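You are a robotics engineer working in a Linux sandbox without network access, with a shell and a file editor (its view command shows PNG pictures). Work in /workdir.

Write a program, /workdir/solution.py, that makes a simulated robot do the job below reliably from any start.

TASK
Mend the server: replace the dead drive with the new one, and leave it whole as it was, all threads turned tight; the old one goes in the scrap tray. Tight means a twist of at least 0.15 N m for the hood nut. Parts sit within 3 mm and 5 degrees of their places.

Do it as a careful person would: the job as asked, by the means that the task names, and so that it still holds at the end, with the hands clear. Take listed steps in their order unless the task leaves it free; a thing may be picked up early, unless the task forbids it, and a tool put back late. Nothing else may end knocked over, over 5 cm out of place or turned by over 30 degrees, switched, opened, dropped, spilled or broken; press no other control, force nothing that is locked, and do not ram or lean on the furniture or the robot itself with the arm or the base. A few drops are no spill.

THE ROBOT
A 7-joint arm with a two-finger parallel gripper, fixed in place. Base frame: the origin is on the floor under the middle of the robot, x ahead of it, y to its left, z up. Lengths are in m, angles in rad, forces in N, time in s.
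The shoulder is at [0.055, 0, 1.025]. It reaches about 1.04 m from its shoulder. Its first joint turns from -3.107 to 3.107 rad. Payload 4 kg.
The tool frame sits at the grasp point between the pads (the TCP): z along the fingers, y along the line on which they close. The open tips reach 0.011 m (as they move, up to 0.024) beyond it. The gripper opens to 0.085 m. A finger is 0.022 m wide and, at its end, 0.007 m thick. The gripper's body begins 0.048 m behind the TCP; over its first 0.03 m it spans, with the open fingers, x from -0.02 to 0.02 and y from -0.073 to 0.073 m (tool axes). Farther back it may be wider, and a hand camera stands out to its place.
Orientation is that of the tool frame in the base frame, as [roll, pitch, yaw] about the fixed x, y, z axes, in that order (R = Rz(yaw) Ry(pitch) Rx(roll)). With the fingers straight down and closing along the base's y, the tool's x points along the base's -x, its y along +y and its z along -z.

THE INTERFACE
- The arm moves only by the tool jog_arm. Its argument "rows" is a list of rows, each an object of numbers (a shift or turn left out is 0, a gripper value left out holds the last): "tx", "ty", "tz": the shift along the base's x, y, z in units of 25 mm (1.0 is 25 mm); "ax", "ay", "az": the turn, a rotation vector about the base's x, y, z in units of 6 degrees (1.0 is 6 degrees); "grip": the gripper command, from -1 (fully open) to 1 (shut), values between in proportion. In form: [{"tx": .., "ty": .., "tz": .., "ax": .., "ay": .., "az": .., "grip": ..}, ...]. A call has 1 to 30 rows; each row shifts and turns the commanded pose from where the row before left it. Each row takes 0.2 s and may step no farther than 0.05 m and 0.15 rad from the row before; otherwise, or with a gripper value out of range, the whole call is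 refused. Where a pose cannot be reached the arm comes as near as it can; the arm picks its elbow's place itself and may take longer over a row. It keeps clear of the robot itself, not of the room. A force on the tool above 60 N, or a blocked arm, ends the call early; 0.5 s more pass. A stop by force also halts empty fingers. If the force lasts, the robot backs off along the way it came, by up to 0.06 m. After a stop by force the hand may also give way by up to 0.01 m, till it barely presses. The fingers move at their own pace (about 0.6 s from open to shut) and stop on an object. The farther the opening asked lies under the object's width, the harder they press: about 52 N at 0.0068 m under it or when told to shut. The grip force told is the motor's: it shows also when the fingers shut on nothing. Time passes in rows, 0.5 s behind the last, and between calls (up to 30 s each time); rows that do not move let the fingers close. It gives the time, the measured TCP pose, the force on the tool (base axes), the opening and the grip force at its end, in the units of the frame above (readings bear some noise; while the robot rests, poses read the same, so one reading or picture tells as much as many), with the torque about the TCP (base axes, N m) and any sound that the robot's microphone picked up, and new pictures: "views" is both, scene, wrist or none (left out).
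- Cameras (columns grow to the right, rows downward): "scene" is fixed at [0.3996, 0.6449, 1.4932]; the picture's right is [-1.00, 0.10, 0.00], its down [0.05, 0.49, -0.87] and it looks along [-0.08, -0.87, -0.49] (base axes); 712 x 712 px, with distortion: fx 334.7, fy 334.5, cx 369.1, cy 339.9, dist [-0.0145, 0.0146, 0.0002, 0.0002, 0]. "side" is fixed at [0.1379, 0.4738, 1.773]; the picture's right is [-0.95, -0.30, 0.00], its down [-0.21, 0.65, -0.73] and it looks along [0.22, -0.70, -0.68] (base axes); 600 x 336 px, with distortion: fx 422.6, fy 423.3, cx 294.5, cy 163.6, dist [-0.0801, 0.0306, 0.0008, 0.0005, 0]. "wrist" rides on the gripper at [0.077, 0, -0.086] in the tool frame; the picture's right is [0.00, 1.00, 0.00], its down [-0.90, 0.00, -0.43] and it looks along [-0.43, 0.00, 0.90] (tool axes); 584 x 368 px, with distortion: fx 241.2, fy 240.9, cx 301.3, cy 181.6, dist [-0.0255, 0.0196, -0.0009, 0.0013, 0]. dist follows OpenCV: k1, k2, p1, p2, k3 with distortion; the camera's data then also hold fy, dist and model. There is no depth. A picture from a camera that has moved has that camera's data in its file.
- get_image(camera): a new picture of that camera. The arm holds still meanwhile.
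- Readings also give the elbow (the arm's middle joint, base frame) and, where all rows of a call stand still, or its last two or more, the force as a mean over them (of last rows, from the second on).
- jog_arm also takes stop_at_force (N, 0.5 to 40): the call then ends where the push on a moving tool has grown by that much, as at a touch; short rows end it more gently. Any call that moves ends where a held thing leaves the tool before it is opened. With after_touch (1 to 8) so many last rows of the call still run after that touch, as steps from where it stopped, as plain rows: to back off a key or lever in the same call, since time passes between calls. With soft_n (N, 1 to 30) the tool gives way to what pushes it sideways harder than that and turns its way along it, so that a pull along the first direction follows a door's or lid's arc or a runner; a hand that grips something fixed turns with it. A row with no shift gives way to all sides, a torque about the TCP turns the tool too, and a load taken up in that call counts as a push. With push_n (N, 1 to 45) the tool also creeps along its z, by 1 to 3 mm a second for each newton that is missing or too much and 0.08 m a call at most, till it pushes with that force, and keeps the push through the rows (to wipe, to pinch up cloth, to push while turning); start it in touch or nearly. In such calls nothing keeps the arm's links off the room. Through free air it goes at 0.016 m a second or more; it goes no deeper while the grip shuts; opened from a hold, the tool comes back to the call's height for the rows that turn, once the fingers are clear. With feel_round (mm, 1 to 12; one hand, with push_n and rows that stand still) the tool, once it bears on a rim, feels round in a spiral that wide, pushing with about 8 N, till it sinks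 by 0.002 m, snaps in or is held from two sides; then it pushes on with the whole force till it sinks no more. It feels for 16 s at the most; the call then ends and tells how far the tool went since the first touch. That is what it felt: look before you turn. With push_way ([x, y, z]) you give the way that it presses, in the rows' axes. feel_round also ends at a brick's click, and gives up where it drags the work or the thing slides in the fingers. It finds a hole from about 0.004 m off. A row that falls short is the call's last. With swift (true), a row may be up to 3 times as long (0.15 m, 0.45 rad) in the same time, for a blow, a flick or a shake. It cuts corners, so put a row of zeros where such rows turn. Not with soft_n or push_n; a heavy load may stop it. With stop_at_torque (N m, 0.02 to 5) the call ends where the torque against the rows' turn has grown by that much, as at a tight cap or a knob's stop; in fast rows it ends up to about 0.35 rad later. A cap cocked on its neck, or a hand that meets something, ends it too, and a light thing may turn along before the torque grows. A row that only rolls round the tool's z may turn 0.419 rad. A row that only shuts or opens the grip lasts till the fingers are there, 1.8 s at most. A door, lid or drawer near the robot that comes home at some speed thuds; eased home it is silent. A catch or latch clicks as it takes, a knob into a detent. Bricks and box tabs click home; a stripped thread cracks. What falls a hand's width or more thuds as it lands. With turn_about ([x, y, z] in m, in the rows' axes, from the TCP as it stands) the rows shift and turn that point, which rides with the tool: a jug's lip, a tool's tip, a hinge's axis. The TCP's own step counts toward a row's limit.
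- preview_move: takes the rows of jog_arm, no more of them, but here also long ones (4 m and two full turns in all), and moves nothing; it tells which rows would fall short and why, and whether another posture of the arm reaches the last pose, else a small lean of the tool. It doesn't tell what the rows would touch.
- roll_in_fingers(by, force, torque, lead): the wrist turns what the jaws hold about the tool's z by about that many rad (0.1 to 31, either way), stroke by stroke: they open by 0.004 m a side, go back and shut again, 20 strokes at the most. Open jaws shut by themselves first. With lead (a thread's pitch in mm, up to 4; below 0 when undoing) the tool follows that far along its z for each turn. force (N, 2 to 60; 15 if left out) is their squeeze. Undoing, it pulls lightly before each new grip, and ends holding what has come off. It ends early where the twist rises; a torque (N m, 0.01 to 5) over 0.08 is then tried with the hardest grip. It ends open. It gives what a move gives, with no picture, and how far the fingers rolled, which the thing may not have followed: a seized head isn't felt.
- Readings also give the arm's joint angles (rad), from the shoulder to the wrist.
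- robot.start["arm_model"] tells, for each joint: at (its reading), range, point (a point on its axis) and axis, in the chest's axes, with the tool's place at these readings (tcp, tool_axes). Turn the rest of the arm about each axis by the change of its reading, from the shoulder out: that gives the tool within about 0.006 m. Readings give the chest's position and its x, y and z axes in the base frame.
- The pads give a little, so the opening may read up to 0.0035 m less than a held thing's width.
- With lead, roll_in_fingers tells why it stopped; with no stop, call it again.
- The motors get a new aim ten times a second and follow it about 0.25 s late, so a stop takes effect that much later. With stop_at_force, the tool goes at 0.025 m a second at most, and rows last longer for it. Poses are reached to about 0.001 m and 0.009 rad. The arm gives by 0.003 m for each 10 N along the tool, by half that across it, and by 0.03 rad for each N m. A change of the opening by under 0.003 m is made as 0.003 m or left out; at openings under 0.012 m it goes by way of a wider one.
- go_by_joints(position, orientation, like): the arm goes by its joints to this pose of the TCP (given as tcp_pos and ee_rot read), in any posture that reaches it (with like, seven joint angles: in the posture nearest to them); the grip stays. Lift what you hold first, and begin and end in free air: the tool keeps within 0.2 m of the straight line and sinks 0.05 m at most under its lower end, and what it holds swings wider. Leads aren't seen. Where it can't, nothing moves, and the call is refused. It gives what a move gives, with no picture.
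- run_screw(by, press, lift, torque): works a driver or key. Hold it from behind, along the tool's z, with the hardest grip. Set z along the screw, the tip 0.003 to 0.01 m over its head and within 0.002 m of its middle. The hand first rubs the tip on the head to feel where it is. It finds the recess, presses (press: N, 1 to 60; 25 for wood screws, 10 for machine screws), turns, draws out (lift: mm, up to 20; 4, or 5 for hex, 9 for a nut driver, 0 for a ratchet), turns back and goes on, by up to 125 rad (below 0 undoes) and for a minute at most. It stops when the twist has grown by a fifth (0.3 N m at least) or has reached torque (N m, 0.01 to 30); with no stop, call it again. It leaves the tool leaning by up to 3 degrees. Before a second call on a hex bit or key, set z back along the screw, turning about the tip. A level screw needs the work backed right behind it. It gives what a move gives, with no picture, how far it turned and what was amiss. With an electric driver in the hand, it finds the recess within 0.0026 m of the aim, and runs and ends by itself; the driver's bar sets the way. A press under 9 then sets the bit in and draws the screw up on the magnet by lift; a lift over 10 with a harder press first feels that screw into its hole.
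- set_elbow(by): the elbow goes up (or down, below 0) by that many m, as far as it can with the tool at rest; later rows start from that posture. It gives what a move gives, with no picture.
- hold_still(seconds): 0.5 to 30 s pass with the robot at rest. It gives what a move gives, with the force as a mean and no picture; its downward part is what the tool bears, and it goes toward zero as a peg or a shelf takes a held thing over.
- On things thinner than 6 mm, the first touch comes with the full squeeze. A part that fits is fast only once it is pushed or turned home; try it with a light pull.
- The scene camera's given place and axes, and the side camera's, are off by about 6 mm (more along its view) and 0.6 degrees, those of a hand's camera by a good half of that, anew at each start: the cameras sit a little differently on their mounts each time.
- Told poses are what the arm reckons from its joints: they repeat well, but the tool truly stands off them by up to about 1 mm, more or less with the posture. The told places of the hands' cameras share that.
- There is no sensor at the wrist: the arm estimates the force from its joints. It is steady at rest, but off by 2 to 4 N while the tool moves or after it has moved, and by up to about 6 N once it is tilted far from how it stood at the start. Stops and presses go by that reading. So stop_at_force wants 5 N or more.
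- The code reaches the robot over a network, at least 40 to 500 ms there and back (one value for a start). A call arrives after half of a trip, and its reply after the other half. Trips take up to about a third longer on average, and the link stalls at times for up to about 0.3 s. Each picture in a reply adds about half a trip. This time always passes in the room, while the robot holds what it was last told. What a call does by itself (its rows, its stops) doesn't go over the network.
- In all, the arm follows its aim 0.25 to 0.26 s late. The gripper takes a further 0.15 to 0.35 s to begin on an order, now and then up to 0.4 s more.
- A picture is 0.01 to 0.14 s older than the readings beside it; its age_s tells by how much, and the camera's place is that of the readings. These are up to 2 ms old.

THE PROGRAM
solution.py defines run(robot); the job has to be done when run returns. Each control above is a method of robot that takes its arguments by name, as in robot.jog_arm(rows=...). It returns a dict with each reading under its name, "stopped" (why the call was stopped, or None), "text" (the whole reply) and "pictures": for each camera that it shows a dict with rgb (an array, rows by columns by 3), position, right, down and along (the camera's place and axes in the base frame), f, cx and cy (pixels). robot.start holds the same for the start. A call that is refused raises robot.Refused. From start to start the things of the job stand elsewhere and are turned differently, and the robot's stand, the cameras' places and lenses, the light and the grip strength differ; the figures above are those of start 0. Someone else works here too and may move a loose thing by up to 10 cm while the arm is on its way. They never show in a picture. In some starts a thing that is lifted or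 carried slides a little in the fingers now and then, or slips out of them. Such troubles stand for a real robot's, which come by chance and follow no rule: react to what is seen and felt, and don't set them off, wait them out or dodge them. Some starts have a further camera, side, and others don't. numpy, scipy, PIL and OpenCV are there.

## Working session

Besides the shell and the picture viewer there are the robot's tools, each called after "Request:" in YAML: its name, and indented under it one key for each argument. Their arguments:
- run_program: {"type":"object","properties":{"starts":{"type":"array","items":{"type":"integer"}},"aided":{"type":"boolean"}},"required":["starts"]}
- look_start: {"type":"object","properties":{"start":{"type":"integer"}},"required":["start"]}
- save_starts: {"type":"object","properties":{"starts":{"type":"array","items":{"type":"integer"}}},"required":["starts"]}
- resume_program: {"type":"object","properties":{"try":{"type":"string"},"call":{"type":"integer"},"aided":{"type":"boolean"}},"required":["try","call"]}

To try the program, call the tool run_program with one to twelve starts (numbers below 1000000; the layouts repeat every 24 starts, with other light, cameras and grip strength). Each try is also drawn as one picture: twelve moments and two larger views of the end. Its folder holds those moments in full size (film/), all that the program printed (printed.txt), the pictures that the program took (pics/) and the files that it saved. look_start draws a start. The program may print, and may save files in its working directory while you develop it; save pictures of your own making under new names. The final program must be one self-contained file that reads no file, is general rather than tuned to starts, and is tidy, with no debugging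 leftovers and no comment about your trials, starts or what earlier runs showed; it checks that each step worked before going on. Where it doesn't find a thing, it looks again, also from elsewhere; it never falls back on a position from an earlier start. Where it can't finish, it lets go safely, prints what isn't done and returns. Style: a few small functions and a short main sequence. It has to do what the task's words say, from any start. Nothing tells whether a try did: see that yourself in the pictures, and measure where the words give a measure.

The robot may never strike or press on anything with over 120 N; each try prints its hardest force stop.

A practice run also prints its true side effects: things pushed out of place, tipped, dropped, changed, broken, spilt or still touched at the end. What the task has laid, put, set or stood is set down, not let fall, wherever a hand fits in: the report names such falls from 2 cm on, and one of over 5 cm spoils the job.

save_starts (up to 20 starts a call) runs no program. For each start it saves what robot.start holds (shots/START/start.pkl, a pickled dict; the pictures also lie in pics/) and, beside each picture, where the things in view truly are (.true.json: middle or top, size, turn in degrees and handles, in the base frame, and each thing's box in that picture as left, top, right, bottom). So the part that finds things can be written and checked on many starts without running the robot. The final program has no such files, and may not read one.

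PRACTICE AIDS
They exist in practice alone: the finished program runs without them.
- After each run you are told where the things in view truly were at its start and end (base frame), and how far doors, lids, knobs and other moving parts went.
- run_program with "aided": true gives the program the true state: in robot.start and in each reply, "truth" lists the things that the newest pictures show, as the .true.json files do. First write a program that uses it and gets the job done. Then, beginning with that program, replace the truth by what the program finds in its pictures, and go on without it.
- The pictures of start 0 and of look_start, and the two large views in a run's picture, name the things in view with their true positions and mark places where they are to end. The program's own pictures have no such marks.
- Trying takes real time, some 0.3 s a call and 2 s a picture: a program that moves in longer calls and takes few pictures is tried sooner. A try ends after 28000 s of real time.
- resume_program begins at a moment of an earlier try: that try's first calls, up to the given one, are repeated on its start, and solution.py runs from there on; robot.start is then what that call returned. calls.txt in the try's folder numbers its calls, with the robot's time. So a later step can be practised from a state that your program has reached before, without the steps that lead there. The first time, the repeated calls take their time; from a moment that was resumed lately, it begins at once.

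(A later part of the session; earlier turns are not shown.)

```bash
                                  (16, 12, 8, 5, 3, 2, 2, 2), (0.004, 0.004, 0.004, 0.008, 0.008, 0.008))
        if share < 0.75:
            raise Setback("the pictures of the hood don't agree")
        self.server, self.arm.mount = server, views[0].mount

    # ---- the server as a whole

    def within_reach(self, server):
        places = [(x, 0, HOOD_TOP + 0.06) for x in STUDS] + [(x, 0, HEADROOM + 0.095) for x in BAYS]
        return all(self.arm.reaches(server @ hand(place)) for place in places)

    def carry_server(self, target):
        """Take the shut server by the ends of its handle, just off the bench, to another place."""
        grips = (hand((0, 0, HOOD_TOP + 0.0255 + 0.006 * lean), np.pi / 2, lean) for lean in np.arange(0, 0.8, 0.05))
        grip = next((grip for grip in grips if all(self.arm.reaches(shifted(pose @ grip, z=0.04))
                                                   for pose in (self.server, target))), None)
        if grip is None:
            raise Setback("the server is out of reach")
        self.arm.open(0.062)
        self.server = self.take(self.server, SERVER_EDGES, grip, 0.035, SERVER_SHAPE, 0.04)
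        self.lift(0.012, 40)
        self.arm.glide(shifted(self.arm.tool, *(target[:2, 3] - self.server[:2, 3])))
        self.arm.move(shifted(self.arm.tool, z=-0.012), 0.002)
        self.let_go(0.062)
        self.server = target

    def bring_server_near(self):
        self.find_server()
        if self.within_reach(self.server):
            return
        self.home = self.server if self.home is None else self.home
        self.map_bench()
        self.map.bare |= self.map.under(self.server, 0.087, 0.057)
        spots = self.map.spots(self.server, outline(0.08, 0.05), 0.012)
        target = next((spot for spot in spots if self.within_reach(spot @ frame((0, 0.006, 0)))), None)
        if target is None:
            raise Setback("there is no room for the server within reach")
        self.carry_server(target)
        self.find_server()
        if not self.within_reach(self.server):
            raise Setback("the server is still out of reach")

    def put_server_back(self):
        self.find_server()
        if self.home is not None and apart(self.server, self.home) > 0.01:
            self.carry_server(self.home)
            self.find_server()
            if apart(self.server, self.home) > 0.01:
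                raise Setback("the server isn't back in its place")

    # ---- the nuts

    def over_stud(self, stud):
        """Line the half open fingers up over a stud. Gives the grip of a nut that is home there."""
        self.arm.open(HALF_OPEN)
        grip = hand((stud, 0, HOOD_TOP + 0.0255), np.pi / 2)
        self.server = self.line_up(self.server, SERVER_EDGES, grip, 0.035)
        return self.server @ grip

    def nut_height(self, stud):
        """How high a nut stands over the hood on this stud; None if there is none."""
        view, seat = self.arm.look(), self.server @ frame((stud, 0, HOOD_TOP))
        nut, share = best(fit_edges([view], nut_edges(eye_in(view, seat)), shifted(seat, z=z),
                                    (0.0002, 0.0002, 0.003, 0, 0, 0), (4, 3, 2)) for z in (0, 0.003, 0.006))
        return nut[2, 3] - seat[2, 3] if share > 0.4 else None

    def upright(self, grip):
        """The grip's place, with the fingers straight down and spun as they are now."""
        return hand(grip[:3, 3], yaw_of(self.arm.tool))

    def take_nut_off(self, stud):
        self.find_server()
        self.map_bench()
        grip = self.over_stud(stud)
        if self.nut_height(stud) is None:
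            return
        self.arm.glide(grip, 0.003, 8)
        for _ in range(7):
            self.arm.settle(self.upright(grip))
            reply = self.arm.do("roll_in_fingers", by=-12.0, lead=-NUT_PITCH, force=25)
            grip[2, 3] = self.arm.tool[2, 3]
            if "come off" in (reply["stopped"] or ""):
                break
        else:
            raise Setback("the nut doesn't come off")
        self.arm.grasp(self.arm.tool @ np.linalg.inv(hand((0, 0, 0.0255))), NUT_SHAPE, NUT_WIDTH)
        self.lift(0.02, 8)
        near = self.server @ frame((stud, -0.15, 0))
        self.nuts.append(self.park(level(near[:3, 3], self.arm.bearing(near) + np.pi / 2), (0.012, 0.012), 0.055, HALF_OPEN))

    def fetch_nut(self):
        def loose(view):
            return (fit for fit in spot_nuts(view, self.bench) if on_bench(view, fit[0], 0.022, self.tint))

        nut = self.find("loose nut", loose, self.nuts.pop() if self.nuts else None)
        self.map_bench()
        grip = self.roomiest(nut, [hand((0, 0, 0.0255), heading) for heading in np.arange(12) * np.pi / 6])
        self.arm.open(HALF_OPEN)
        self.take(nut, nut_edges(apply(backed(grip, 0.03), self.arm.eye)), grip, 0.03, NUT_SHAPE, NUT_WIDTH)
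        self.arm.load = frame(self.arm.load[:3, 3] * (1, 0, 1)) @ DOWN
        self.lift(0.02)

    def put_nut_on(self, stud):
        self.find_server()
        grip = self.over_stud(stud)
        if self.nut_height(stud) is None:
            self.fetch_nut()
            self.server = self.line_up(self.server, SERVER_EDGES, hand((stud, 0, HOOD_TOP + 0.0255), np.pi / 2), 0.035)
            self.check_load(nut_edges(apply(np.linalg.inv(self.arm.load), self.arm.eye)))
            self.seat(self.server @ level((stud, 0, HOOD_TOP + 0.005), np.pi / 2), 0.012, 0.0025)
            self.arm.load = None
        else:
            self.arm.glide(grip, 0.003, 8)
        grip = self.server @ hand((stud, 0, HOOD_TOP + 0.0255))
        for _ in range(7):
            reply = self.arm.do("roll_in_fingers", by=12.0, lead=NUT_PITCH, force=15, torque=0.25)
            self.arm.settle(self.upright(grip))
            if "torque asked" in (reply["stopped"] or ""):
                break
        else:
            raise Setback("the nut doesn't get tight")
        self.arm.open(HALF_OPEN)
        self.arm.move(backed(self.arm.tool, 0.035))
        self.over_stud(stud)
        height = self.nut_height(stud)
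        if height is None or height > 0.0015:
            raise Setback("the nut isn't down on the hood")

    # ---- the hood

    def take_hood(self, hood):
        grip = self.handier(hood, [hand((0, 0, HOOD_HEIGHT + 0.0255), heading) for heading in (0, np.pi)])
        self.arm.open(0.04)
        return self.take(hood, HOOD_EDGES, grip, 0.035, HOOD_SHAPE, 0.014)

    def take_hood_off(self):
        self.find_server()
        self.map_bench()
        self.hood = self.take_hood(shifted(self.server, z=CASE_HEIGHT))
        self.lift(STUD_TOP - CASE_HEIGHT + 0.01, 12)
        self.hood = self.park(self.server, (0.08, 0.05), 0.04, 0.04)

    def put_hood_on(self):
        self.find_case()
        grip = hand((0, 0, HOOD_TOP + 0.0255), 0)
        self.server = self.line_up(self.server, CASE_EDGES, self.handier(self.server, [grip, level((0, 0, 0), np.pi) @ grip]), 0.04)
        self.hood = turned_like(self.find("hood", lambda view: spot_hoods(view, self.bench), self.hood), self.hood)
        self.take_hood(self.hood)
        self.lift(0.02)
        seat = shifted(self.server, z=CASE_HEIGHT)
        self.go(self.arm.placing(shifted(self.server, z=HEADROOM)))
        self.check_load(HOOD_EDGES)
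        self.seat(seat, STUD_TOP - CASE_HEIGHT + 0.005, 0.002)
        self.let_go(0.04)
        self.find_server()

    # ---- the drives

    def bay_shares(self, view, mask):
        """For each bay, how much of a drive's shoulders there the mask covers."""
        shoulders = np.array([(x, y, BAY_FLOOR + DRIVE_BODY) for x in (-0.003, 0, 0.003) for y in (-0.031, -0.027, 0.027, 0.031)])
        return [view.sample(mask.astype(np.float32), view.project(apply(self.server, shoulders + (x, 0, 0)))).mean() for x in BAYS]

    def bay_pose(self):
        return self.server @ frame((self.bay, 0, BAY_FLOOR))

    def bay_grip(self):
        return self.handier(self.server, [hand((self.bay, 0, BAY_FLOOR + 0.093), heading) for heading in (0, np.pi)])

    def scrap_dead_drive(self):
        tray = self.find("scrap tray", lambda view: spot_trays(view, self.bench), least=0.85)
        self.find_case()
        view = self.look_from(self.above(self.server))
        red = self.bay_shares(view, is_red(view))
        if max(red) < 0.3:
            raise Setback("no dead drive is to be seen")
        self.bay = BAYS[np.argmax(red)]
        self.server = self.take(self.server, CASE_EDGES, self.bay_grip(), 0.06, DRIVE_SHAPE, DRIVE_WIDTH)
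        self.arm.load = self.arm.load @ frame((self.bay, 0, BAY_FLOOR))
        self.arm.move(shifted(self.arm.tool, z=0.02), 0.001)
        self.arm.settle(self.arm.placing(shifted(self.bay_pose(), z=0.03)))
        self.lift(HEADROOM - BAY_FLOOR - 0.03)
        tray = self.find("scrap tray", lambda view: spot_trays(view, self.bench), tray, 0.85)
        self.lay_in(tray)

    def lay_in(self, tray):
        """Lay the held drive flat: set its foot down at a slant, then let it swing down between the pads."""
        arm = self.arm
        quarter = min(range(4), key=lambda each: abs(wrap(yaw_of(tray) + each * np.pi / 2 - arm.bearing(tray))))
        foot = tray @ level((0, 0, TRAY_FLOOR + 0.0075), quarter * np.pi / 2) @ frame((0.055, 0, 0))

        def tool(slant, lean):
            return foot @ hand((-0.093 * np.sin(slant), 0, 0.093 * np.cos(slant)), 0, lean)

        self.go(shifted(tool(0.9, 0.9), z=0.015))
        if not arm.touch(0.025):
            raise Setback("the tray's floor was not felt")
        for slant in np.linspace(1.0, 1.4, 5):
            if arm.move(tool(slant, 0.9 - 0.7 * (slant - 0.9)), 0.002, stop_at_force=20):
                break
        self.let_go(OPEN)

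    def take_new_drive(self):
        def standing(view):
            return spot_standing_drives(view, is_green(view, self.tint), self.bench + HOLDER_FLOOR)

        self.drive = turned_like(self.find("new drive", standing, self.drive), self.server)
        grips = [hand((0, 0, 0.093), quarter * np.pi / 2, lean) for lean in np.arange(0, 0.8, 0.15)
                 for quarter in ((0, 2, 1, 3) if lean else (0, 2))]
        grips.sort(key=lambda grip: round(tilt_of(grip @ DOWN), 2) + 0.01 * self.arm.spin(self.drive @ grip))
        for grip in grips:
            tool = self.drive @ grip
            if self.arm.spin(tool) < 2.4 and self.arm.reaches(backed(tool, 0.06)) and self.arm.reaches(shifted(tool, z=0.04)):
                width = DRIVE_WIDTH if abs(grip[1, 1]) > 0.5 else DRIVE_THICKNESS
                self.arm.open(min(OPEN, width + 0.03))
                self.take(self.drive, DRIVE_EDGES, grip, 0.06, DRIVE_SHAPE, width)
                self.lift(0.035)
                return tilt_of(grip @ DOWN) < 0.05
        raise Setback("the new drive is out of reach")

    def fit_new_drive(self):
        self.map_bench()
        while not self.take_new_drive():
            self.drive = self.park(self.drive, (0.008, 0.036), 0.05, min(OPEN, self.arm.load_width + 0.03))
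        self.find_case()
        over = HEADROOM - BAY_FLOOR
        self.go(self.arm.placing(shifted(self.bay_pose(), z=over)))
        self.check_load(np.vstack([TAB_EDGES, face_edges(apply(np.linalg.inv(self.arm.load), self.arm.eye))]))
        self.seat(self.bay_pose(), over, 0.006)
        reply = self.arm.do("jog_arm", rows=[{"tz": 0.0}] * 25, push_n=45)
        if "snap" not in reply["text"]:
            raise Setback("the new drive didn't snap in")
        self.arm.move(self.arm.placing(self.bay_pose()))
        self.let_go(OPEN)


def on_bench(view, pose, radius, tint):
    """Whether the bench shows round most of a small thing."""
    pixels = view.project(apply(pose, circle(radius, 0)[:, :3]))
    return view.sample(is_bench(view, tint).astype(np.float32), pixels).mean() > 0.4


def run(robot):
    job = Job(robot)
    steps = [("find the server", job.survey),
             ("feel the bench", job.feel_bench),
             ("check the hand's camera", job.calibrate),
             ("bring the server within reach", job.bring_server_near),
             ("take the first nut off", lambda: job.take_nut_off(STUDS[0])),
             ("take the second nut off", lambda: job.take_nut_off(STUDS[1])),
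             ("take the hood off", job.take_hood_off),
             ("put the dead drive in the scrap tray", job.scrap_dead_drive),
             ("fit the new drive", job.fit_new_drive),
             ("put the hood on", job.put_hood_on),
             ("screw the first nut tight", lambda: job.put_nut_on(STUDS[0])),
             ("screw the second nut tight", lambda: job.put_nut_on(STUDS[1])),
             ("put the server back in its place", job.put_server_back)]
    for name, step in steps:
        try:
            step()
        except Setback as setback:
            print(f"Could not {name}: {setback}.")
            return
    print("The server is mended.")
E
cat > dev/wrap.py <<'E'


# ======== development wrapper (not part of the final program)
import pickle, traceback, os, time as _time
_LOG = None
_STATE = dict(depth=0, n=0, truth={}, quiet=0)


def _fmt(x):
    if isinstance(x, np.ndarray) and x.shape == (4, 4):
        return f"<{x[0,3]:.4f},{x[1,3]:.4f},{x[2,3]:.4f} y{np.degrees(yaw_of(x)):.1f} t{min(tilt_of(x), np.pi - tilt_of(x)):.3f}>"
    if isinstance(x, np.ndarray):
        return str(np.round(x, 4).tolist()) if x.size < 8 else f"[{x.shape}]"
    if isinstance(x, (float, np.floating)):
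        return f"{x:.4f}"
    if isinstance(x, (tuple, list)):
        return "(" + ",".join(map(_fmt, x[:6])) + ")"
    if isinstance(x, (str, int, bool, np.bool_)) or x is None:
        return str(x)
    return "_"


def _say(*a):
    if _LOG:
        print("  " * _STATE["depth"] + " ".join(map(str, a)), file=_LOG, flush=True)


class _Proxy:
    def __init__(self, robot, replay=None, upto=0):
        self._robot, self.record = robot, []
        self.replay, self.upto, self.dir = None, upto, replay
        self.Refused = robot.Refused if robot else RuntimeError
        if replay:
            self.replay = pickle.load(open(f"{replay}/rec.pkl", "rb"))
            self.start = self._unpack(self.replay[0][2])
        else:
            self.start = robot.start
        self.record.append(("start", {}, self._pack(self.start)))
        self._truth(self.start)

    def _pack(self, r):
        r = dict(r)
        r["pictures"] = {k: {**p, "rgb": cv2.imencode(".png", p["rgb"], [cv2.IMWRITE_PNG_COMPRESSION, 1])[1]} for k, p in (r.get("pictures") or {}).items()}
        return r

    def _unpack(self, r):
        r = dict(r)
        r["pictures"] = {k: {**p, "rgb": cv2.imdecode(p["rgb"], 1)} for k, p in r["pictures"].items()}
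        return r

    def _truth(self, r):
        out = []
        nuts = 0
        for t in r.get("truth") or []:
            if "centre" in t:
                key = t["name"]
                if "nut" in key:
                    nuts += 1; key += str(nuts)
                v = (tuple(t["centre"]), t["yaw"], t["tilt"])
                if _STATE["truth"].get(key) != v:
                    _STATE["truth"][key] = v
                    out.append(f"{key} {list(t['centre'])} y{t['yaw']} t{t['tilt']}")
        if out:
            _say("   TRUTH", "; ".join(out))

    def __getattr__(self, name):
        def call(**k):
            n = len(self.record)
            if self.replay and n <= self.upto:
                if n >= len(self.replay) or self.replay[n][0] != name:
                    raise SystemError(f"replay differs at {n}: {name}")
                r = self._unpack(self.replay[n][2])
            else:
                if self._robot is None:
                    raise SystemExit("end of replay")
                r = getattr(self._robot, name)(**k)
            self.record.append((name, k, self._pack(r)))
            _STATE["n"] = n
            opts = " ".join(f"{a}={b}" for a, b in k.items() if a != "rows")
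            if "rows" in k:
                rows = k["rows"]
                opts = (f"grip={rows[0]['grip']:.2f} " if "grip" in rows[0] else f"x{len(rows)} ") + opts
            if "tcp_pos" in r:
                skip = ("chest", "elbow", "joint", "mean force", "stops so", "t:", "tcp_pos", "ee_rot", "ft_force", "wrist_torque", "finger_gap", "grip_force")
                rest = " | ".join(l for l in r["text"].split("\n") if l.strip() and not l.startswith(skip))
                _say(f"#{n} t{r['t']:.0f} {name} {opts} p{list(r['tcp_pos'])} F{list(r['ft_force'])} M{list(r['wrist_torque'])} gap {r['finger_gap']} gf {r['grip_force']} q7 {r['joint angles'][6]}", rest[:330])
            else:
                _say(f"#{n} {name} {opts}")
            self._truth(r)
            return r
        return call


def _trace(owner, name):
    f = getattr(owner, name)

    def g(self, *a, **k):
        _say(">", name, *map(_fmt, a))
        _STATE["depth"] += 1
        try:
            r = f(self, *a, **k)
        except Setback as e:
            _say("!", name, e)
            raise
        finally:
            _STATE["depth"] -= 1
        if r is not None and _fmt(r) != "_":
            _say("<", name, _fmt(r))
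        return r
    setattr(owner, name, g)


_SKIP = {"go", "look_from", "overview", "overviews", "above", "handier", "upright", "within_reach", "bay_pose", "bay_grip", "bearings"}
for _c in [c for c in list(globals().values()) if isinstance(c, type) and c.__name__ in ("Job", "Lookout", "Handler")]:
    for _n, _f in list(vars(_c).items()):
        if callable(_f) and not _n.startswith("_") and _n not in _SKIP and not isinstance(_f, staticmethod):
            _trace(_c, _n)

_fit, _best = fit_edges, best


def fit_edges(*a, **k):
    r = _fit(*a, **k)
    import sys
    if sys._getframe(1).f_code.co_name in ("line_up", "calibrate", "refit"):
        _say("   fit", _fmt(r), _fmt(np.concatenate([a[0][0].mount[:3, 3], turn_of(a[0][0].mount)])) if len(a[0]) > 1 else "")
    return r


def best(fits):
    r = _best(fits)
    import sys
    if not sys._getframe(1).f_code.co_name.startswith("spot_"):
        _say("   best", _fmt(r))
    return r


_run = run


def run(robot):
    global _LOG
    _LOG = open(globals().get("LOGFILE", "log.txt"), "w")
    proxy = _Proxy(robot, *globals().get("REPLAY", ()))
    try:
        globals().get("MAIN", _run)(proxy)
    except Exception:
        traceback.print_exc(file=_LOG)
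        print(traceback.format_exc()[-600:])
    finally:
        if robot is not None:
            pickle.dump(proxy.record, open("rec.pkl", "wb"))
        _LOG.flush()
E
cat > dev/build.sh <<'E'
#!/bin/bash
# build.sh [final | dev [extra files...]]
cd /workdir/dev
mode=$1; shift
cat head.py geo.py view.py parts.py arm.py job.py > /workdir/solution.py
if [ "$mode" != final ]; then cat wrap.py "$@" >> /workdir/solution.py; fi
python3 -m py_compile /workdir/solution.py && wc -l /workdir/solution.py
E
chmod +x dev/build.sh; echo '"""Mend the server: nuts off, hood off, dead drive to the scrap tray, new drive in, hood on, nuts tight."""' > dev/head.py; dev/build.sh dev; python3 dev/t7.py 2>&1 | tail -6
```

```text
1233 /workdir/solution.py
132 0.98 ([-0.6, -0.4, 0.0], -0.4) 0.5
128 0.33 ([-18.5, -41.6, 0.0], -0.2) 0.5
132 [([0.5447, -0.7525], np.float64(0.42)), ([0.2923, -0.2187], np.float64(0.33)), ([0.5421, -0.7618], np.float64(0.38)), ([0.2882, -0.4837], np.float64(0.88))] 0.1
152 [([0.2877, -0.4837], np.float64(0.96))] 0.1
157 [([0.2269, -0.4663], np.float64(1.0)), ([0.4141, -0.0066], np.float64(0.72)), ([0.2269, -0.4663], np.float64(1.0)), ([0.1778, -0.3344], np.float64(0.42))] 0.0
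149 [([0.5364, -0.7598], np.float64(0.38)), ([0.2278, -0.4631], np.float64(0.85)), ([0.5368, -0.7613], np.float64(0.29)), ([0.4427, -0.3824], np.float64(0.29)), ([0.2277, -0.4631], np.float64(0.85))] 0.0
```

Request:
run_program:
  starts: [0,7,14,17]
  aided: true

```text
start 0: the program ran to its end; ended at 876 s after 238 calls; force stops 0; side effects: array dead is still touched; picture: runs/011_start0/film.png
truly, at the start (base frame, m): server case middle [0.441, -0.473, 0.811], turned -144.0 degrees; server hood middle [0.441, -0.473, 0.856], turned -144.0 degrees; new drive middle [0.247, -0.601, 0.801], turned -135.0 degrees; hood nut middle [0.493, -0.435, 0.878], turned -144.0 degrees; hood nut middle [0.389, -0.51, 0.878], turned -144.0 degrees; scrap tray top [0.573, -0.29, 0.744], turned -135.0 degrees
truly, at the end (base frame, m): server case middle [0.441, -0.472, 0.811], turned -144.0 degrees; server hood middle [0.201, -0.461, 0.774], turned -144.0 degrees; server drive middle [0.47, -0.451, 0.81], turned -144.0 degrees; server drive middle [0.451, -0.465, 0.81], turned -144.0 degrees; server drive middle [0.412, -0.493, 0.81], turned -144.0 degrees; new drive middle [0.247, -0.601, 0.801], turned -135.0 degrees; hood nut middle [0.391, -0.315, 0.746], turned -42.0 degrees; hood nut middle [0.302, -0.385, 0.746], turned -58.0 degrees; dead drive middle [0.544, -0.276, 0.99], turned 150.0 degrees; scrap tray top [0.573, -0.29, 0.744], turned -135.0 degrees; scrap tray middle [0.573, -0.29, 0.757], turned -135.0 degrees
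Could not put the dead drive in the scrap tray: the scrap tray is not to be seen.

start 7: the program ran to its end; ended at 104 s after 58 calls; force stops 0; side effects: array hood is still touched; picture: runs/011_start7/film.png
truly, at the start (base frame, m): server case middle [0.406, -0.604, 0.811], turned -124.0 degrees; server hood middle [0.406, -0.604, 0.856], turned -124.0 degrees; new drive middle [0.212, -0.707, 0.801], turned -135.0 degrees; hood nut middle [0.442, -0.551, 0.878], turned -124.0 degrees; hood nut middle [0.37, -0.658, 0.878], turned -124.0 degrees; scrap tray top [0.537, -0.396, 0.744], turned -135.0 degrees; scrap tray middle [0.537, -0.396, 0.757], turned -135.0 degrees
truly, at the end (base frame, m): server case middle [0.406, -0.604, 0.811], turned -124.0 degrees; server hood middle [0.406, -0.604, 0.856], turned -124.0 degrees; new drive middle [0.212, -0.707, 0.801], turned -135.0 degrees; hood nut middle [0.442, -0.551, 0.878], turned -124.0 degrees; hood nut middle [0.37, -0.658, 0.878], turned -124.0 degrees; scrap tray top [0.537, -0.396, 0.744], turned -135.0 degrees; server leaflet middle [0.544, -0.82, 0.873], turned -129.0 degrees; spare drive tray middle [0.212, -0.707, 0.752], turned -135.0 degrees; scrap tray middle [0.537, -0.396, 0.757], turned -135.0 degrees
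Could not bring the server within reach: the fingers missed the part.

start 14: the program ran to its end; ended at 10 s after 7 calls; force stops 0; side effects: none; picture: runs/011_start14/film.png
truly, at the start (base frame, m): server case middle [0.421, 0.535, 0.811], turned 0.0 degrees; server hood middle [0.421, 0.535, 0.856], turned 0.0 degrees; new drive middle [0.631, 0.556, 0.801], turned 0.0 degrees; hood nut middle [0.357, 0.535, 0.878], turned 0.0 degrees; hood nut middle [0.485, 0.535, 0.878], turned 0.0 degrees; scrap tray top [0.181, 0.564, 0.744], turned 0.0 degrees
truly, at the end (base frame, m): server case middle [0.421, 0.535, 0.811], turned 0.0 degrees; server hood middle [0.421, 0.535, 0.856], turned 0.0 degrees; new drive middle [0.631, 0.556, 0.801], turned 0.0 degrees; hood nut middle [0.357, 0.535, 0.878], turned 0.0 degrees; hood nut middle [0.485, 0.535, 0.878], turned 0.0 degrees; scrap tray top [0.181, 0.564, 0.744], turned 0.0 degrees; scrap tray middle [0.181, 0.564, 0.757], turned 0.0 degrees
Could not feel the bench: the arm was stopped on its way.

start 17: the program ran to its end; ended at 97 s after 52 calls; force stops 0; side effects: none; picture: runs/011_start17/film.png
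truly, at the start (base frame, m): server case middle [0.214, -0.568, 0.811], turned 153.0 degrees; server hood middle [0.214, -0.568, 0.856], turned 153.0 degrees; new drive middle [0.0, -0.5, 0.801], turned 180.0 degrees; hood nut middle [0.271, -0.596, 0.878], turned 153.0 degrees; hood nut middle [0.157, -0.539, 0.878], turned 153.0 degrees; scrap tray top [0.45, -0.51, 0.744], turned 180.0 degrees; scrap tray middle [0.45, -0.51, 0.757], turned 180.0 degrees
truly, at the end (base frame, m): server case middle [0.214, -0.568, 0.811], turned 153.0 degrees; server hood middle [0.214, -0.568, 0.856], turned 153.0 degrees; new drive middle [0.0, -0.5, 0.801], turned 180.0 degrees; hood nut middle [0.271, -0.596, 0.878], turned 153.0 degrees; hood nut middle [0.157, -0.539, 0.878], turned 153.0 degrees; scrap tray top [0.45, -0.51, 0.744], turned 180.0 degrees; server leaflet middle [0.187, -0.814, 0.873], turned 175.0 degrees; spare drive tray middle [0.0, -0.5, 0.752], turned 180.0 degrees
Could not check the hand's camera: the server is not to be seen.
```

```bash
cd /workdir; cut -c1-260 runs/011_start14/log.txt | tail -12; echo; cut -c1-230 runs/011_start17/log.txt | tail -75
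```

```text
  < spot_server (<0.4191,0.5369,0.8175 y0.5 t0.000>,0.9242)
  #3 t6 jog_arm x18  p[0.0651, 0.4145, 1.1493] F[0.0, -0.2, -0.6] M[-0.17, 0.06, 0.09] gap 0.0851 gf 0.0 q7 0.813 out of reach, approached as far as the arm can: row 2 (row 2: the arm would meet the robot's body; short by 0.006 m and 0.035 rad)
  #4 get_image camera=wrist
  > spot_server _
  < spot_server (<0.4196,0.5368,0.8174 y0.6 t0.000>,0.9545)
> feel_bench
  > map_bench
    #5 t9 jog_arm x17  p[0.0692, 0.4154, 1.1492] F[-0.6, -0.5, -0.6] M[0.0, -0.15, 0.12] gap 0.0851 gf 0.0 q7 0.808 out of reach, approached as far as the arm can: row 2 (row 2: the arm would meet the robot's body; short by 0.005 m and 0.035 rad)
    #6 get_image camera=wrist
    #7 t10 jog_arm x11  p[0.0693, 0.4209, 1.1505] F[0.9, 0.0, -0.4] M[0.07, 0.26, 0.09] gap 0.0851 gf 0.0 q7 0.764 stopped in row 4: the arm was blocked (arm near the robot's body); the commanded pose is now the measured one
    ! map_bench the arm was stopped on its way
  ! feel_bench the arm was stopped on its way

  #5 get_image camera=wrist
  > spot_server _
  < spot_server (<0.2118,-0.5606,0.8202 y154.1 t0.000>,1.0000)
> feel_bench
  > map_bench
    #6 t15 jog_arm x1  p[0.1902, -0.4823, 1.168] F[-1.2, -0.9, -0.8] M[0.08, -0.15, -0.02] gap 0.0853 gf 0.2 q7 0.096 
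    #7 get_image camera=wrist
    #8 t18 jog_arm x10  p[0.4236, -0.3421, 1.1666] F[-1.1, 2.4, 0.0] M[-0.29, 0.02, -0.04] gap 0.0853 gf 0.1 q7 0.051 
    #9 get_image camera=wrist
    #10 t22 jog_arm x20  p[-0.0815, -0.4803, 1.1665] F[-2.1, -0.7, 0.3] M[0.19, -0.42, 0.0] gap 0.0853 gf 0.1 q7 0.15 
       TRUTH spare drive tray [0.0, -0.5, 0.752] y180.0 t0
    #11 get_image camera=wrist
  > free_spot <0.2118,-0.5606,0.7372 y154.1 t0.000> (0.0400,0.0400) 0.0400
  < free_spot <0.2400,-0.4300,0.7372 y154.1 t0.000>
  > roomiest <0.2400,-0.4300,0.7372 y154.1 t0.000> (<0.0000,0.0000,0.0500 y0.0 t0.000>,<0.0000,0.0000,0.0500 y30.0 t0.000>,<0.0000,0.0000,0.0500 y60.0 t0.000>,<0.0000,0.0000,0.0500 y90.0 t0.000>,<0.0000,0.0000,0.0500 y120.0 t0.000
  < roomiest <0.0000,0.0000,0.0500 y-120.0 t0.000>
  #12 t24 jog_arm grip=0.15  p[-0.0811, -0.4804, 1.1665] F[-2.0, -0.6, 0.3] M[0.19, -0.42, 0.0] gap 0.0357 gf 0.0 q7 0.15 
  #13 t31 jog_arm x30  p[0.2376, -0.4318, 0.9246] F[-1.2, 1.1, 0.6] M[-0.34, -0.17, -0.03] gap 0.036 gf 0.0 q7 1.768 
     TRUTH server leaflet [0.187, -0.814, 0.873] y175.0 t0
  #14 t32 jog_arm x2  p[0.2402, -0.4303, 0.9214] F[-2.6, -0.3, -0.1] M[0.06, -0.22, 0.06] gap 0.0357 gf 0.0 q7 1.789 
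  #15 t38 jog_arm x27 stop_at_force=12 p[0.2395, -0.4297, 0.7862] F[-1.9, -0.5, 0.4] M[0.11, -0.32, -0.07] gap 0.0357 gf 0.1 q7 1.799 
  #16 t40 jog_arm x21 stop_at_force=6 p[0.2399, -0.43, 0.7626] F[-1.4, -0.4, 0.7] M[0.1, -0.17, -0.03] gap 0.036 gf 0.7 q7 1.798 stopped in row 11: the force on the tool changed by as much as was asked; the commanded pose now lies
  #17 t41 jog_arm x2  p[0.24, -0.4304, 0.7709] F[-0.6, -0.7, 1.9] M[0.08, 0.02, -0.03] gap 0.0357 gf 0.0 q7 1.798 
  #18 t44 jog_arm x30 stop_at_force=6 p[0.24, -0.4302, 0.7627] F[-0.9, 0.0, 0.3] M[0.09, 0.04, -0.11] gap 0.036 gf 0.7 q7 1.796 stopped in row 13: the force on the tool changed by as much as was asked; the commanded pose now lies 
  #19 t45 jog_arm x2  p[0.2401, -0.4308, 0.7706] F[-0.8, -0.3, -1.0] M[0.01, 0.06, -0.16] gap 0.036 gf 0.1 q7 1.794 
> calibrate
  > find_server
    > find server _ <0.2118,-0.5606,0.7400 y154.1 t0.000>
      #20 t47 jog_arm grip=-1.00  p[0.24, -0.4307, 0.7704] F[-0.8, -0.2, -1.0] M[0.01, 0.06, -0.15] gap 0.0853 gf 0.0 q7 1.794 
      #21 t54 jog_arm x30  p[0.2015, -0.5173, 0.9551] F[0.5, 1.2, -0.7] M[-0.16, 0.08, -0.12] gap 0.0853 gf 0.1 q7 0.314 
      #22 t54 jog_arm x2  p[0.2018, -0.5181, 0.9566] F[-1.4, 0.9, -0.6] M[-0.11, -0.22, -0.04] gap 0.0853 gf 0.1 q7 0.284 
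      #23 get_image camera=wrist
      #24 t55 jog_arm x1  p[0.1973, -0.5191, 0.9561] F[-0.9, 0.4, -1.0] M[0.04, -0.12, -0.07] gap 0.0853 gf 0.0 q7 0.297 
      #25 get_image camera=wrist
         best (<0.2088,-0.5597,0.8230 y154.1 t0.000>,0.4769)
      #26 t56 jog_arm x1  p[0.1986, -0.5183, 0.9566] F[-0.4, 1.3, -0.6] M[-0.09, -0.05, -0.12] gap 0.0853 gf 0.0 q7 0.293 
      #27 get_image camera=wrist
         best (<0.2089,-0.5599,0.8230 y154.1 t0.000>,0.4697)
      #28 t59 jog_arm x8  p[0.1897, -0.4827, 1.1701] F[-1.6, 0.3, -0.6] M[-0.08, -0.16, 0.05] gap 0.0853 gf 0.1 q7 0.12 
      #29 get_image camera=wrist
      #30 t61 jog_arm x8  p[0.2016, -0.5195, 0.9561] F[-1.9, 0.9, -2.0] M[-0.19, -0.25, -0.1] gap 0.0853 gf 0.1 q7 0.279 
      #31 get_image camera=wrist
         best (<0.2092,-0.5599,0.8230 y154.1 t0.000>,0.5082)
      #32 t62 jog_arm x1  p[0.2015, -0.5194, 0.9566] F[-1.8, 0.0, 0.1] M[0.06, -0.28, -0.08] gap 0.0853 gf 0.1 q7 0.29 
      #33 get_image camera=wrist
         best (<0.2091,-0.5601,0.8230 y154.1 t0.000>,0.5000)
      #34 t64 jog_arm x7  p[0.088, -0.6601, 0.9568] F[-1.1, -0.2, -0.3] M[0.03, -0.09, -0.09] gap 0.0853 gf 0.0 q7 0.288 
      #35 get_image camera=wrist
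         best (<0.0989,-0.7965,0.8230 y56.1 t0.000>,0.3289)
      #36 t69 jog_arm x21  p[0.4242, -0.3424, 1.17] F[-0.3, 1.5, 1.0] M[-0.07, 0.04, -0.06] gap 0.0853 gf 0.1 q7 0.068 
      #37 get_image camera=wrist
      #38 t73 jog_arm x14  p[0.2014, -0.5227, 0.9562] F[-1.4, 2.2, -1.8] M[-0.24, -0.11, -0.05] gap 0.0853 gf 0.1 q7 0.304 
      #39 get_image camera=wrist
         best (<0.2092,-0.5598,0.8230 y154.0 t0.000>,0.5738)
      #40 t74 jog_arm x1  p[0.2031, -0.5219, 0.957] F[-0.8, 0.8, -1.5] M[-0.09, -0.01, -0.06] gap 0.0853 gf 0.0 q7 0.304 
      #41 get_image camera=wrist
         best (<0.2092,-0.5602,0.8230 y154.1 t0.000>,0.5167)
      #42 t80 jog_arm x26  p[0.7216, -0.1908, 0.9566] F[-0.2, 1.8, 0.7] M[-0.11, 0.14, -0.11] gap 0.0853 gf 0.0 q7 0.112 
      #43 get_image camera=wrist
         best (<0.8362,-0.2701,0.8230 y90.6 t0.000>,0.3137)
      #44 t87 jog_arm x30  p[0.0562, -0.5335, 1.1324] F[-0.3, -0.1, 0.5] M[0.06, -0.1, -0.05] gap 0.0853 gf 0.1 q7 0.194 
      #45 t90 jog_arm x11  p[-0.0813, -0.4795, 1.1703] F[-0.9, -0.4, 0.7] M[0.04, -0.11, -0.17] gap 0.0853 gf 0.1 q7 0.166 
      #46 get_image camera=wrist
      #47 t93 jog_arm x14  p[0.2016, -0.5176, 0.9561] F[-0.6, 1.8, -0.7] M[-0.29, -0.02, -0.13] gap 0.0853 gf 0.1 q7 0.297 
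      #48 get_image camera=wrist
         best (<0.2092,-0.5599,0.8230 y154.1 t0.000>,0.5079)
      #49 t94 jog_arm x1  p[0.2018, -0.5175, 0.9564] F[-1.6, -0.3, 0.4] M[0.02, -0.22, -0.05] gap 0.0853 gf 0.1 q7 0.288 
      #50 get_image camera=wrist
         best (<0.2092,-0.5600,0.8230 y154.1 t0.000>,0.5238)
      #51 t97 jog_arm x11  p[0.1575, -0.8029, 0.9561] F[-2.0, 0.9, -0.5] M[-0.14, -0.23, 0.01] gap 0.0853 gf 0.0 q7 0.11 
      #52 get_image camera=wrist
         best (<0.3560,-0.8544,0.8230 y148.7 t0.000>,0.2135)
      ! find the server is not to be seen
    ! find_server the server is not to be seen
  ! calibrate the server is not to be seen
```

```bash
cd /workdir && cut -c1-230 runs/011_start7/log.txt | tail -50
```

```text
  #23 get_image camera=wrist
  #24 t53 jog_arm x3  p[0.4151, -0.5933, 0.9324] F[-0.5, -0.8, 0.1] M[0.01, 0.16, 0.0] gap 0.0851 gf 0.0 q7 -1.026 
  #25 get_image camera=wrist
  #26 t58 jog_arm x18  p[0.421, -0.5505, 0.9332] F[0.0, 0.3, -0.6] M[0.02, 0.21, 0.11] gap 0.0851 gf 0.0 q7 0.478 
  #27 get_image camera=wrist
  #28 t59 jog_arm x4  p[0.3919, -0.5886, 1.0028] F[0.4, -0.2, 0.1] M[0.02, 0.15, -0.01] gap 0.0851 gf 0.1 q7 0.513 
  #29 get_image camera=wrist
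  #30 t61 jog_arm x4  p[0.3644, -0.631, 0.9327] F[-0.3, -1.1, 0.3] M[0.19, 0.07, 0.15] gap 0.0851 gf 0.1 q7 0.579 
  #31 get_image camera=wrist
  #32 t66 jog_arm x18  p[0.4036, -0.6093, 0.9332] F[0.5, -0.3, -0.7] M[-0.04, 0.28, -0.01] gap 0.0851 gf 0.1 q7 2.046 
  #33 get_image camera=wrist
  #34 t67 jog_arm x3  p[0.4075, -0.5985, 1.0017] F[-0.4, -0.2, 0.2] M[-0.06, 0.09, -0.1] gap 0.0851 gf 0.1 q7 2.028 
  #35 get_image camera=wrist
     fit (<0.4077,-0.6036,0.7407 y-124.0 t0.000>,0.8723) [0.0028, -0.0001, -0.0001, -0.0019, -0.0019, -0.0011]
> bring_server_near
  > find_server
    > find server _ <0.4077,-0.6036,0.7407 y-124.0 t0.000>
      #36 t73 jog_arm x26  p[0.3859, -0.567, 0.958] F[0.3, -1.8, 0.0] M[0.15, 0.29, -0.01] gap 0.0851 gf 0.0 q7 0.265 
      #37 get_image camera=wrist
    < find <0.4079,-0.6038,0.8237 y56.0 t0.000>
  > map_bench
    #38 t76 jog_arm x10  p[0.3099, -0.4328, 1.1711] F[0.2, -1.1, -0.3] M[0.01, 0.26, -0.03] gap 0.0851 gf 0.0 q7 0.113 
    #39 get_image camera=wrist
    #40 t79 jog_arm x10  p[0.4988, -0.2391, 1.1699] F[-0.4, -1.7, 0.1] M[0.22, -0.02, 0.02] gap 0.0851 gf 0.0 q7 0.07 
    #41 get_image camera=wrist
    #42 t84 jog_arm x20  p[0.0461, -0.5007, 1.1705] F[0.2, -1.6, -0.1] M[0.21, 0.15, -0.06] gap 0.0851 gf 0.1 q7 0.185 
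    #43 get_image camera=wrist
  > carry_server <0.3600,-0.5650,0.7407 y-124.0 t0.000>
    #44 t86 jog_arm grip=-0.46  p[0.0465, -0.5007, 1.1706] F[0.2, -1.6, -0.1] M[0.21, 0.14, -0.06] gap 0.0621 gf 0.1 q7 0.183 
    > take <0.4079,-0.6038,0.7407 y-124.0 t0.000> [(172, 6)] <0.0000,0.0000,0.1578 y90.0 t0.050> 0.0350 [(8, 3)] 0.0400
      > line_up <0.4079,-0.6038,0.7407 y-124.0 t0.000> [(172, 6)] <0.0000,0.0000,0.1578 y90.0 t0.050> 0.0350
        #45 t90 jog_arm x18  p[0.4062, -0.6014, 0.9331] F[0.3, 0.1, 0.5] M[-0.09, 0.21, 0.08] gap 0.0621 gf 0.0 q7 0.572 
        #46 get_image camera=wrist
           fit (<0.4078,-0.6035,0.7407 y-123.9 t0.000>,0.8462) 
        #47 t91 jog_arm x1  p[0.4064, -0.6027, 0.9338] F[0.2, -0.2, 0.3] M[0.06, 0.27, 0.09] gap 0.0621 gf 0.1 q7 0.567 
        #48 t92 jog_arm x1  p[0.4065, -0.6031, 0.9344] F[0.2, -0.4, 0.2] M[0.07, 0.27, 0.06] gap 0.0621 gf 0.0 q7 0.567 
        #49 t93 jog_arm x1  p[0.4065, -0.6028, 0.9328] F[-0.5, -0.7, 0.4] M[0.18, 0.13, 0.17] gap 0.0621 gf 0.1 q7 0.571 
        #50 t94 jog_arm x1  p[0.4068, -0.6024, 0.9334] F[-0.4, -0.5, 0.4] M[0.19, 0.23, 0.11] gap 0.0621 gf 0.0 q7 0.569 
        #51 t94 jog_arm x1  p[0.4054, -0.6031, 0.9332] F[0.5, -0.2, -0.1] M[0.17, 0.41, 0.1] gap 0.0621 gf 0.0 q7 0.571 
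      < line_up <0.4078,-0.6035,0.7407 y-123.9 t0.000>
      #52 t97 jog_arm x12 stop_at_force=8 p[0.4081, -0.6029, 0.8982] F[-0.3, -0.9, -0.3] M[0.06, 0.12, 0.09] gap 0.0621 gf 0.0 q7 0.588 
      #53 t98 jog_arm x1  p[0.4086, -0.6034, 0.8995] F[0.1, -1.4, -1.1] M[0.22, 0.36, 0.04] gap 0.0621 gf 0.1 q7 0.586 
      #54 t99 jog_arm x1  p[0.4075, -0.603, 0.8983] F[0.2, -1.0, -0.9] M[0.15, 0.25, 0.08] gap 0.0621 gf 0.0 q7 0.588 
      #55 t100 jog_arm x1  p[0.407, -0.604, 0.8983] F[-0.2, -0.5, -0.6] M[0.01, 0.19, 0.02] gap 0.0621 gf 0.2 q7 0.581 
      #56 t101 jog_arm x1  p[0.408, -0.6036, 0.8988] F[0.3, -0.8, -0.2] M[-0.05, 0.36, -0.02] gap 0.0621 gf 0.0 q7 0.586 
      #57 t102 jog_arm grip=1.00  p[0.4078, -0.6044, 0.8986] F[0.4, -3.6, 0.1] M[0.06, 0.39, 0.1] gap 0.0442 gf 48.8 q7 0.586 
      #58 t104 hold_still seconds=0.5 p[0.4078, -0.6044, 0.8986] F[0.8, -3.9, -0.2] M[-0.11, 0.48, 0.04] gap 0.0442 gf 48.8 q7 0.586 
      ! take the fingers missed the part
    ! carry_server the fingers missed the part
  ! bring_server_near the fingers missed the part
```

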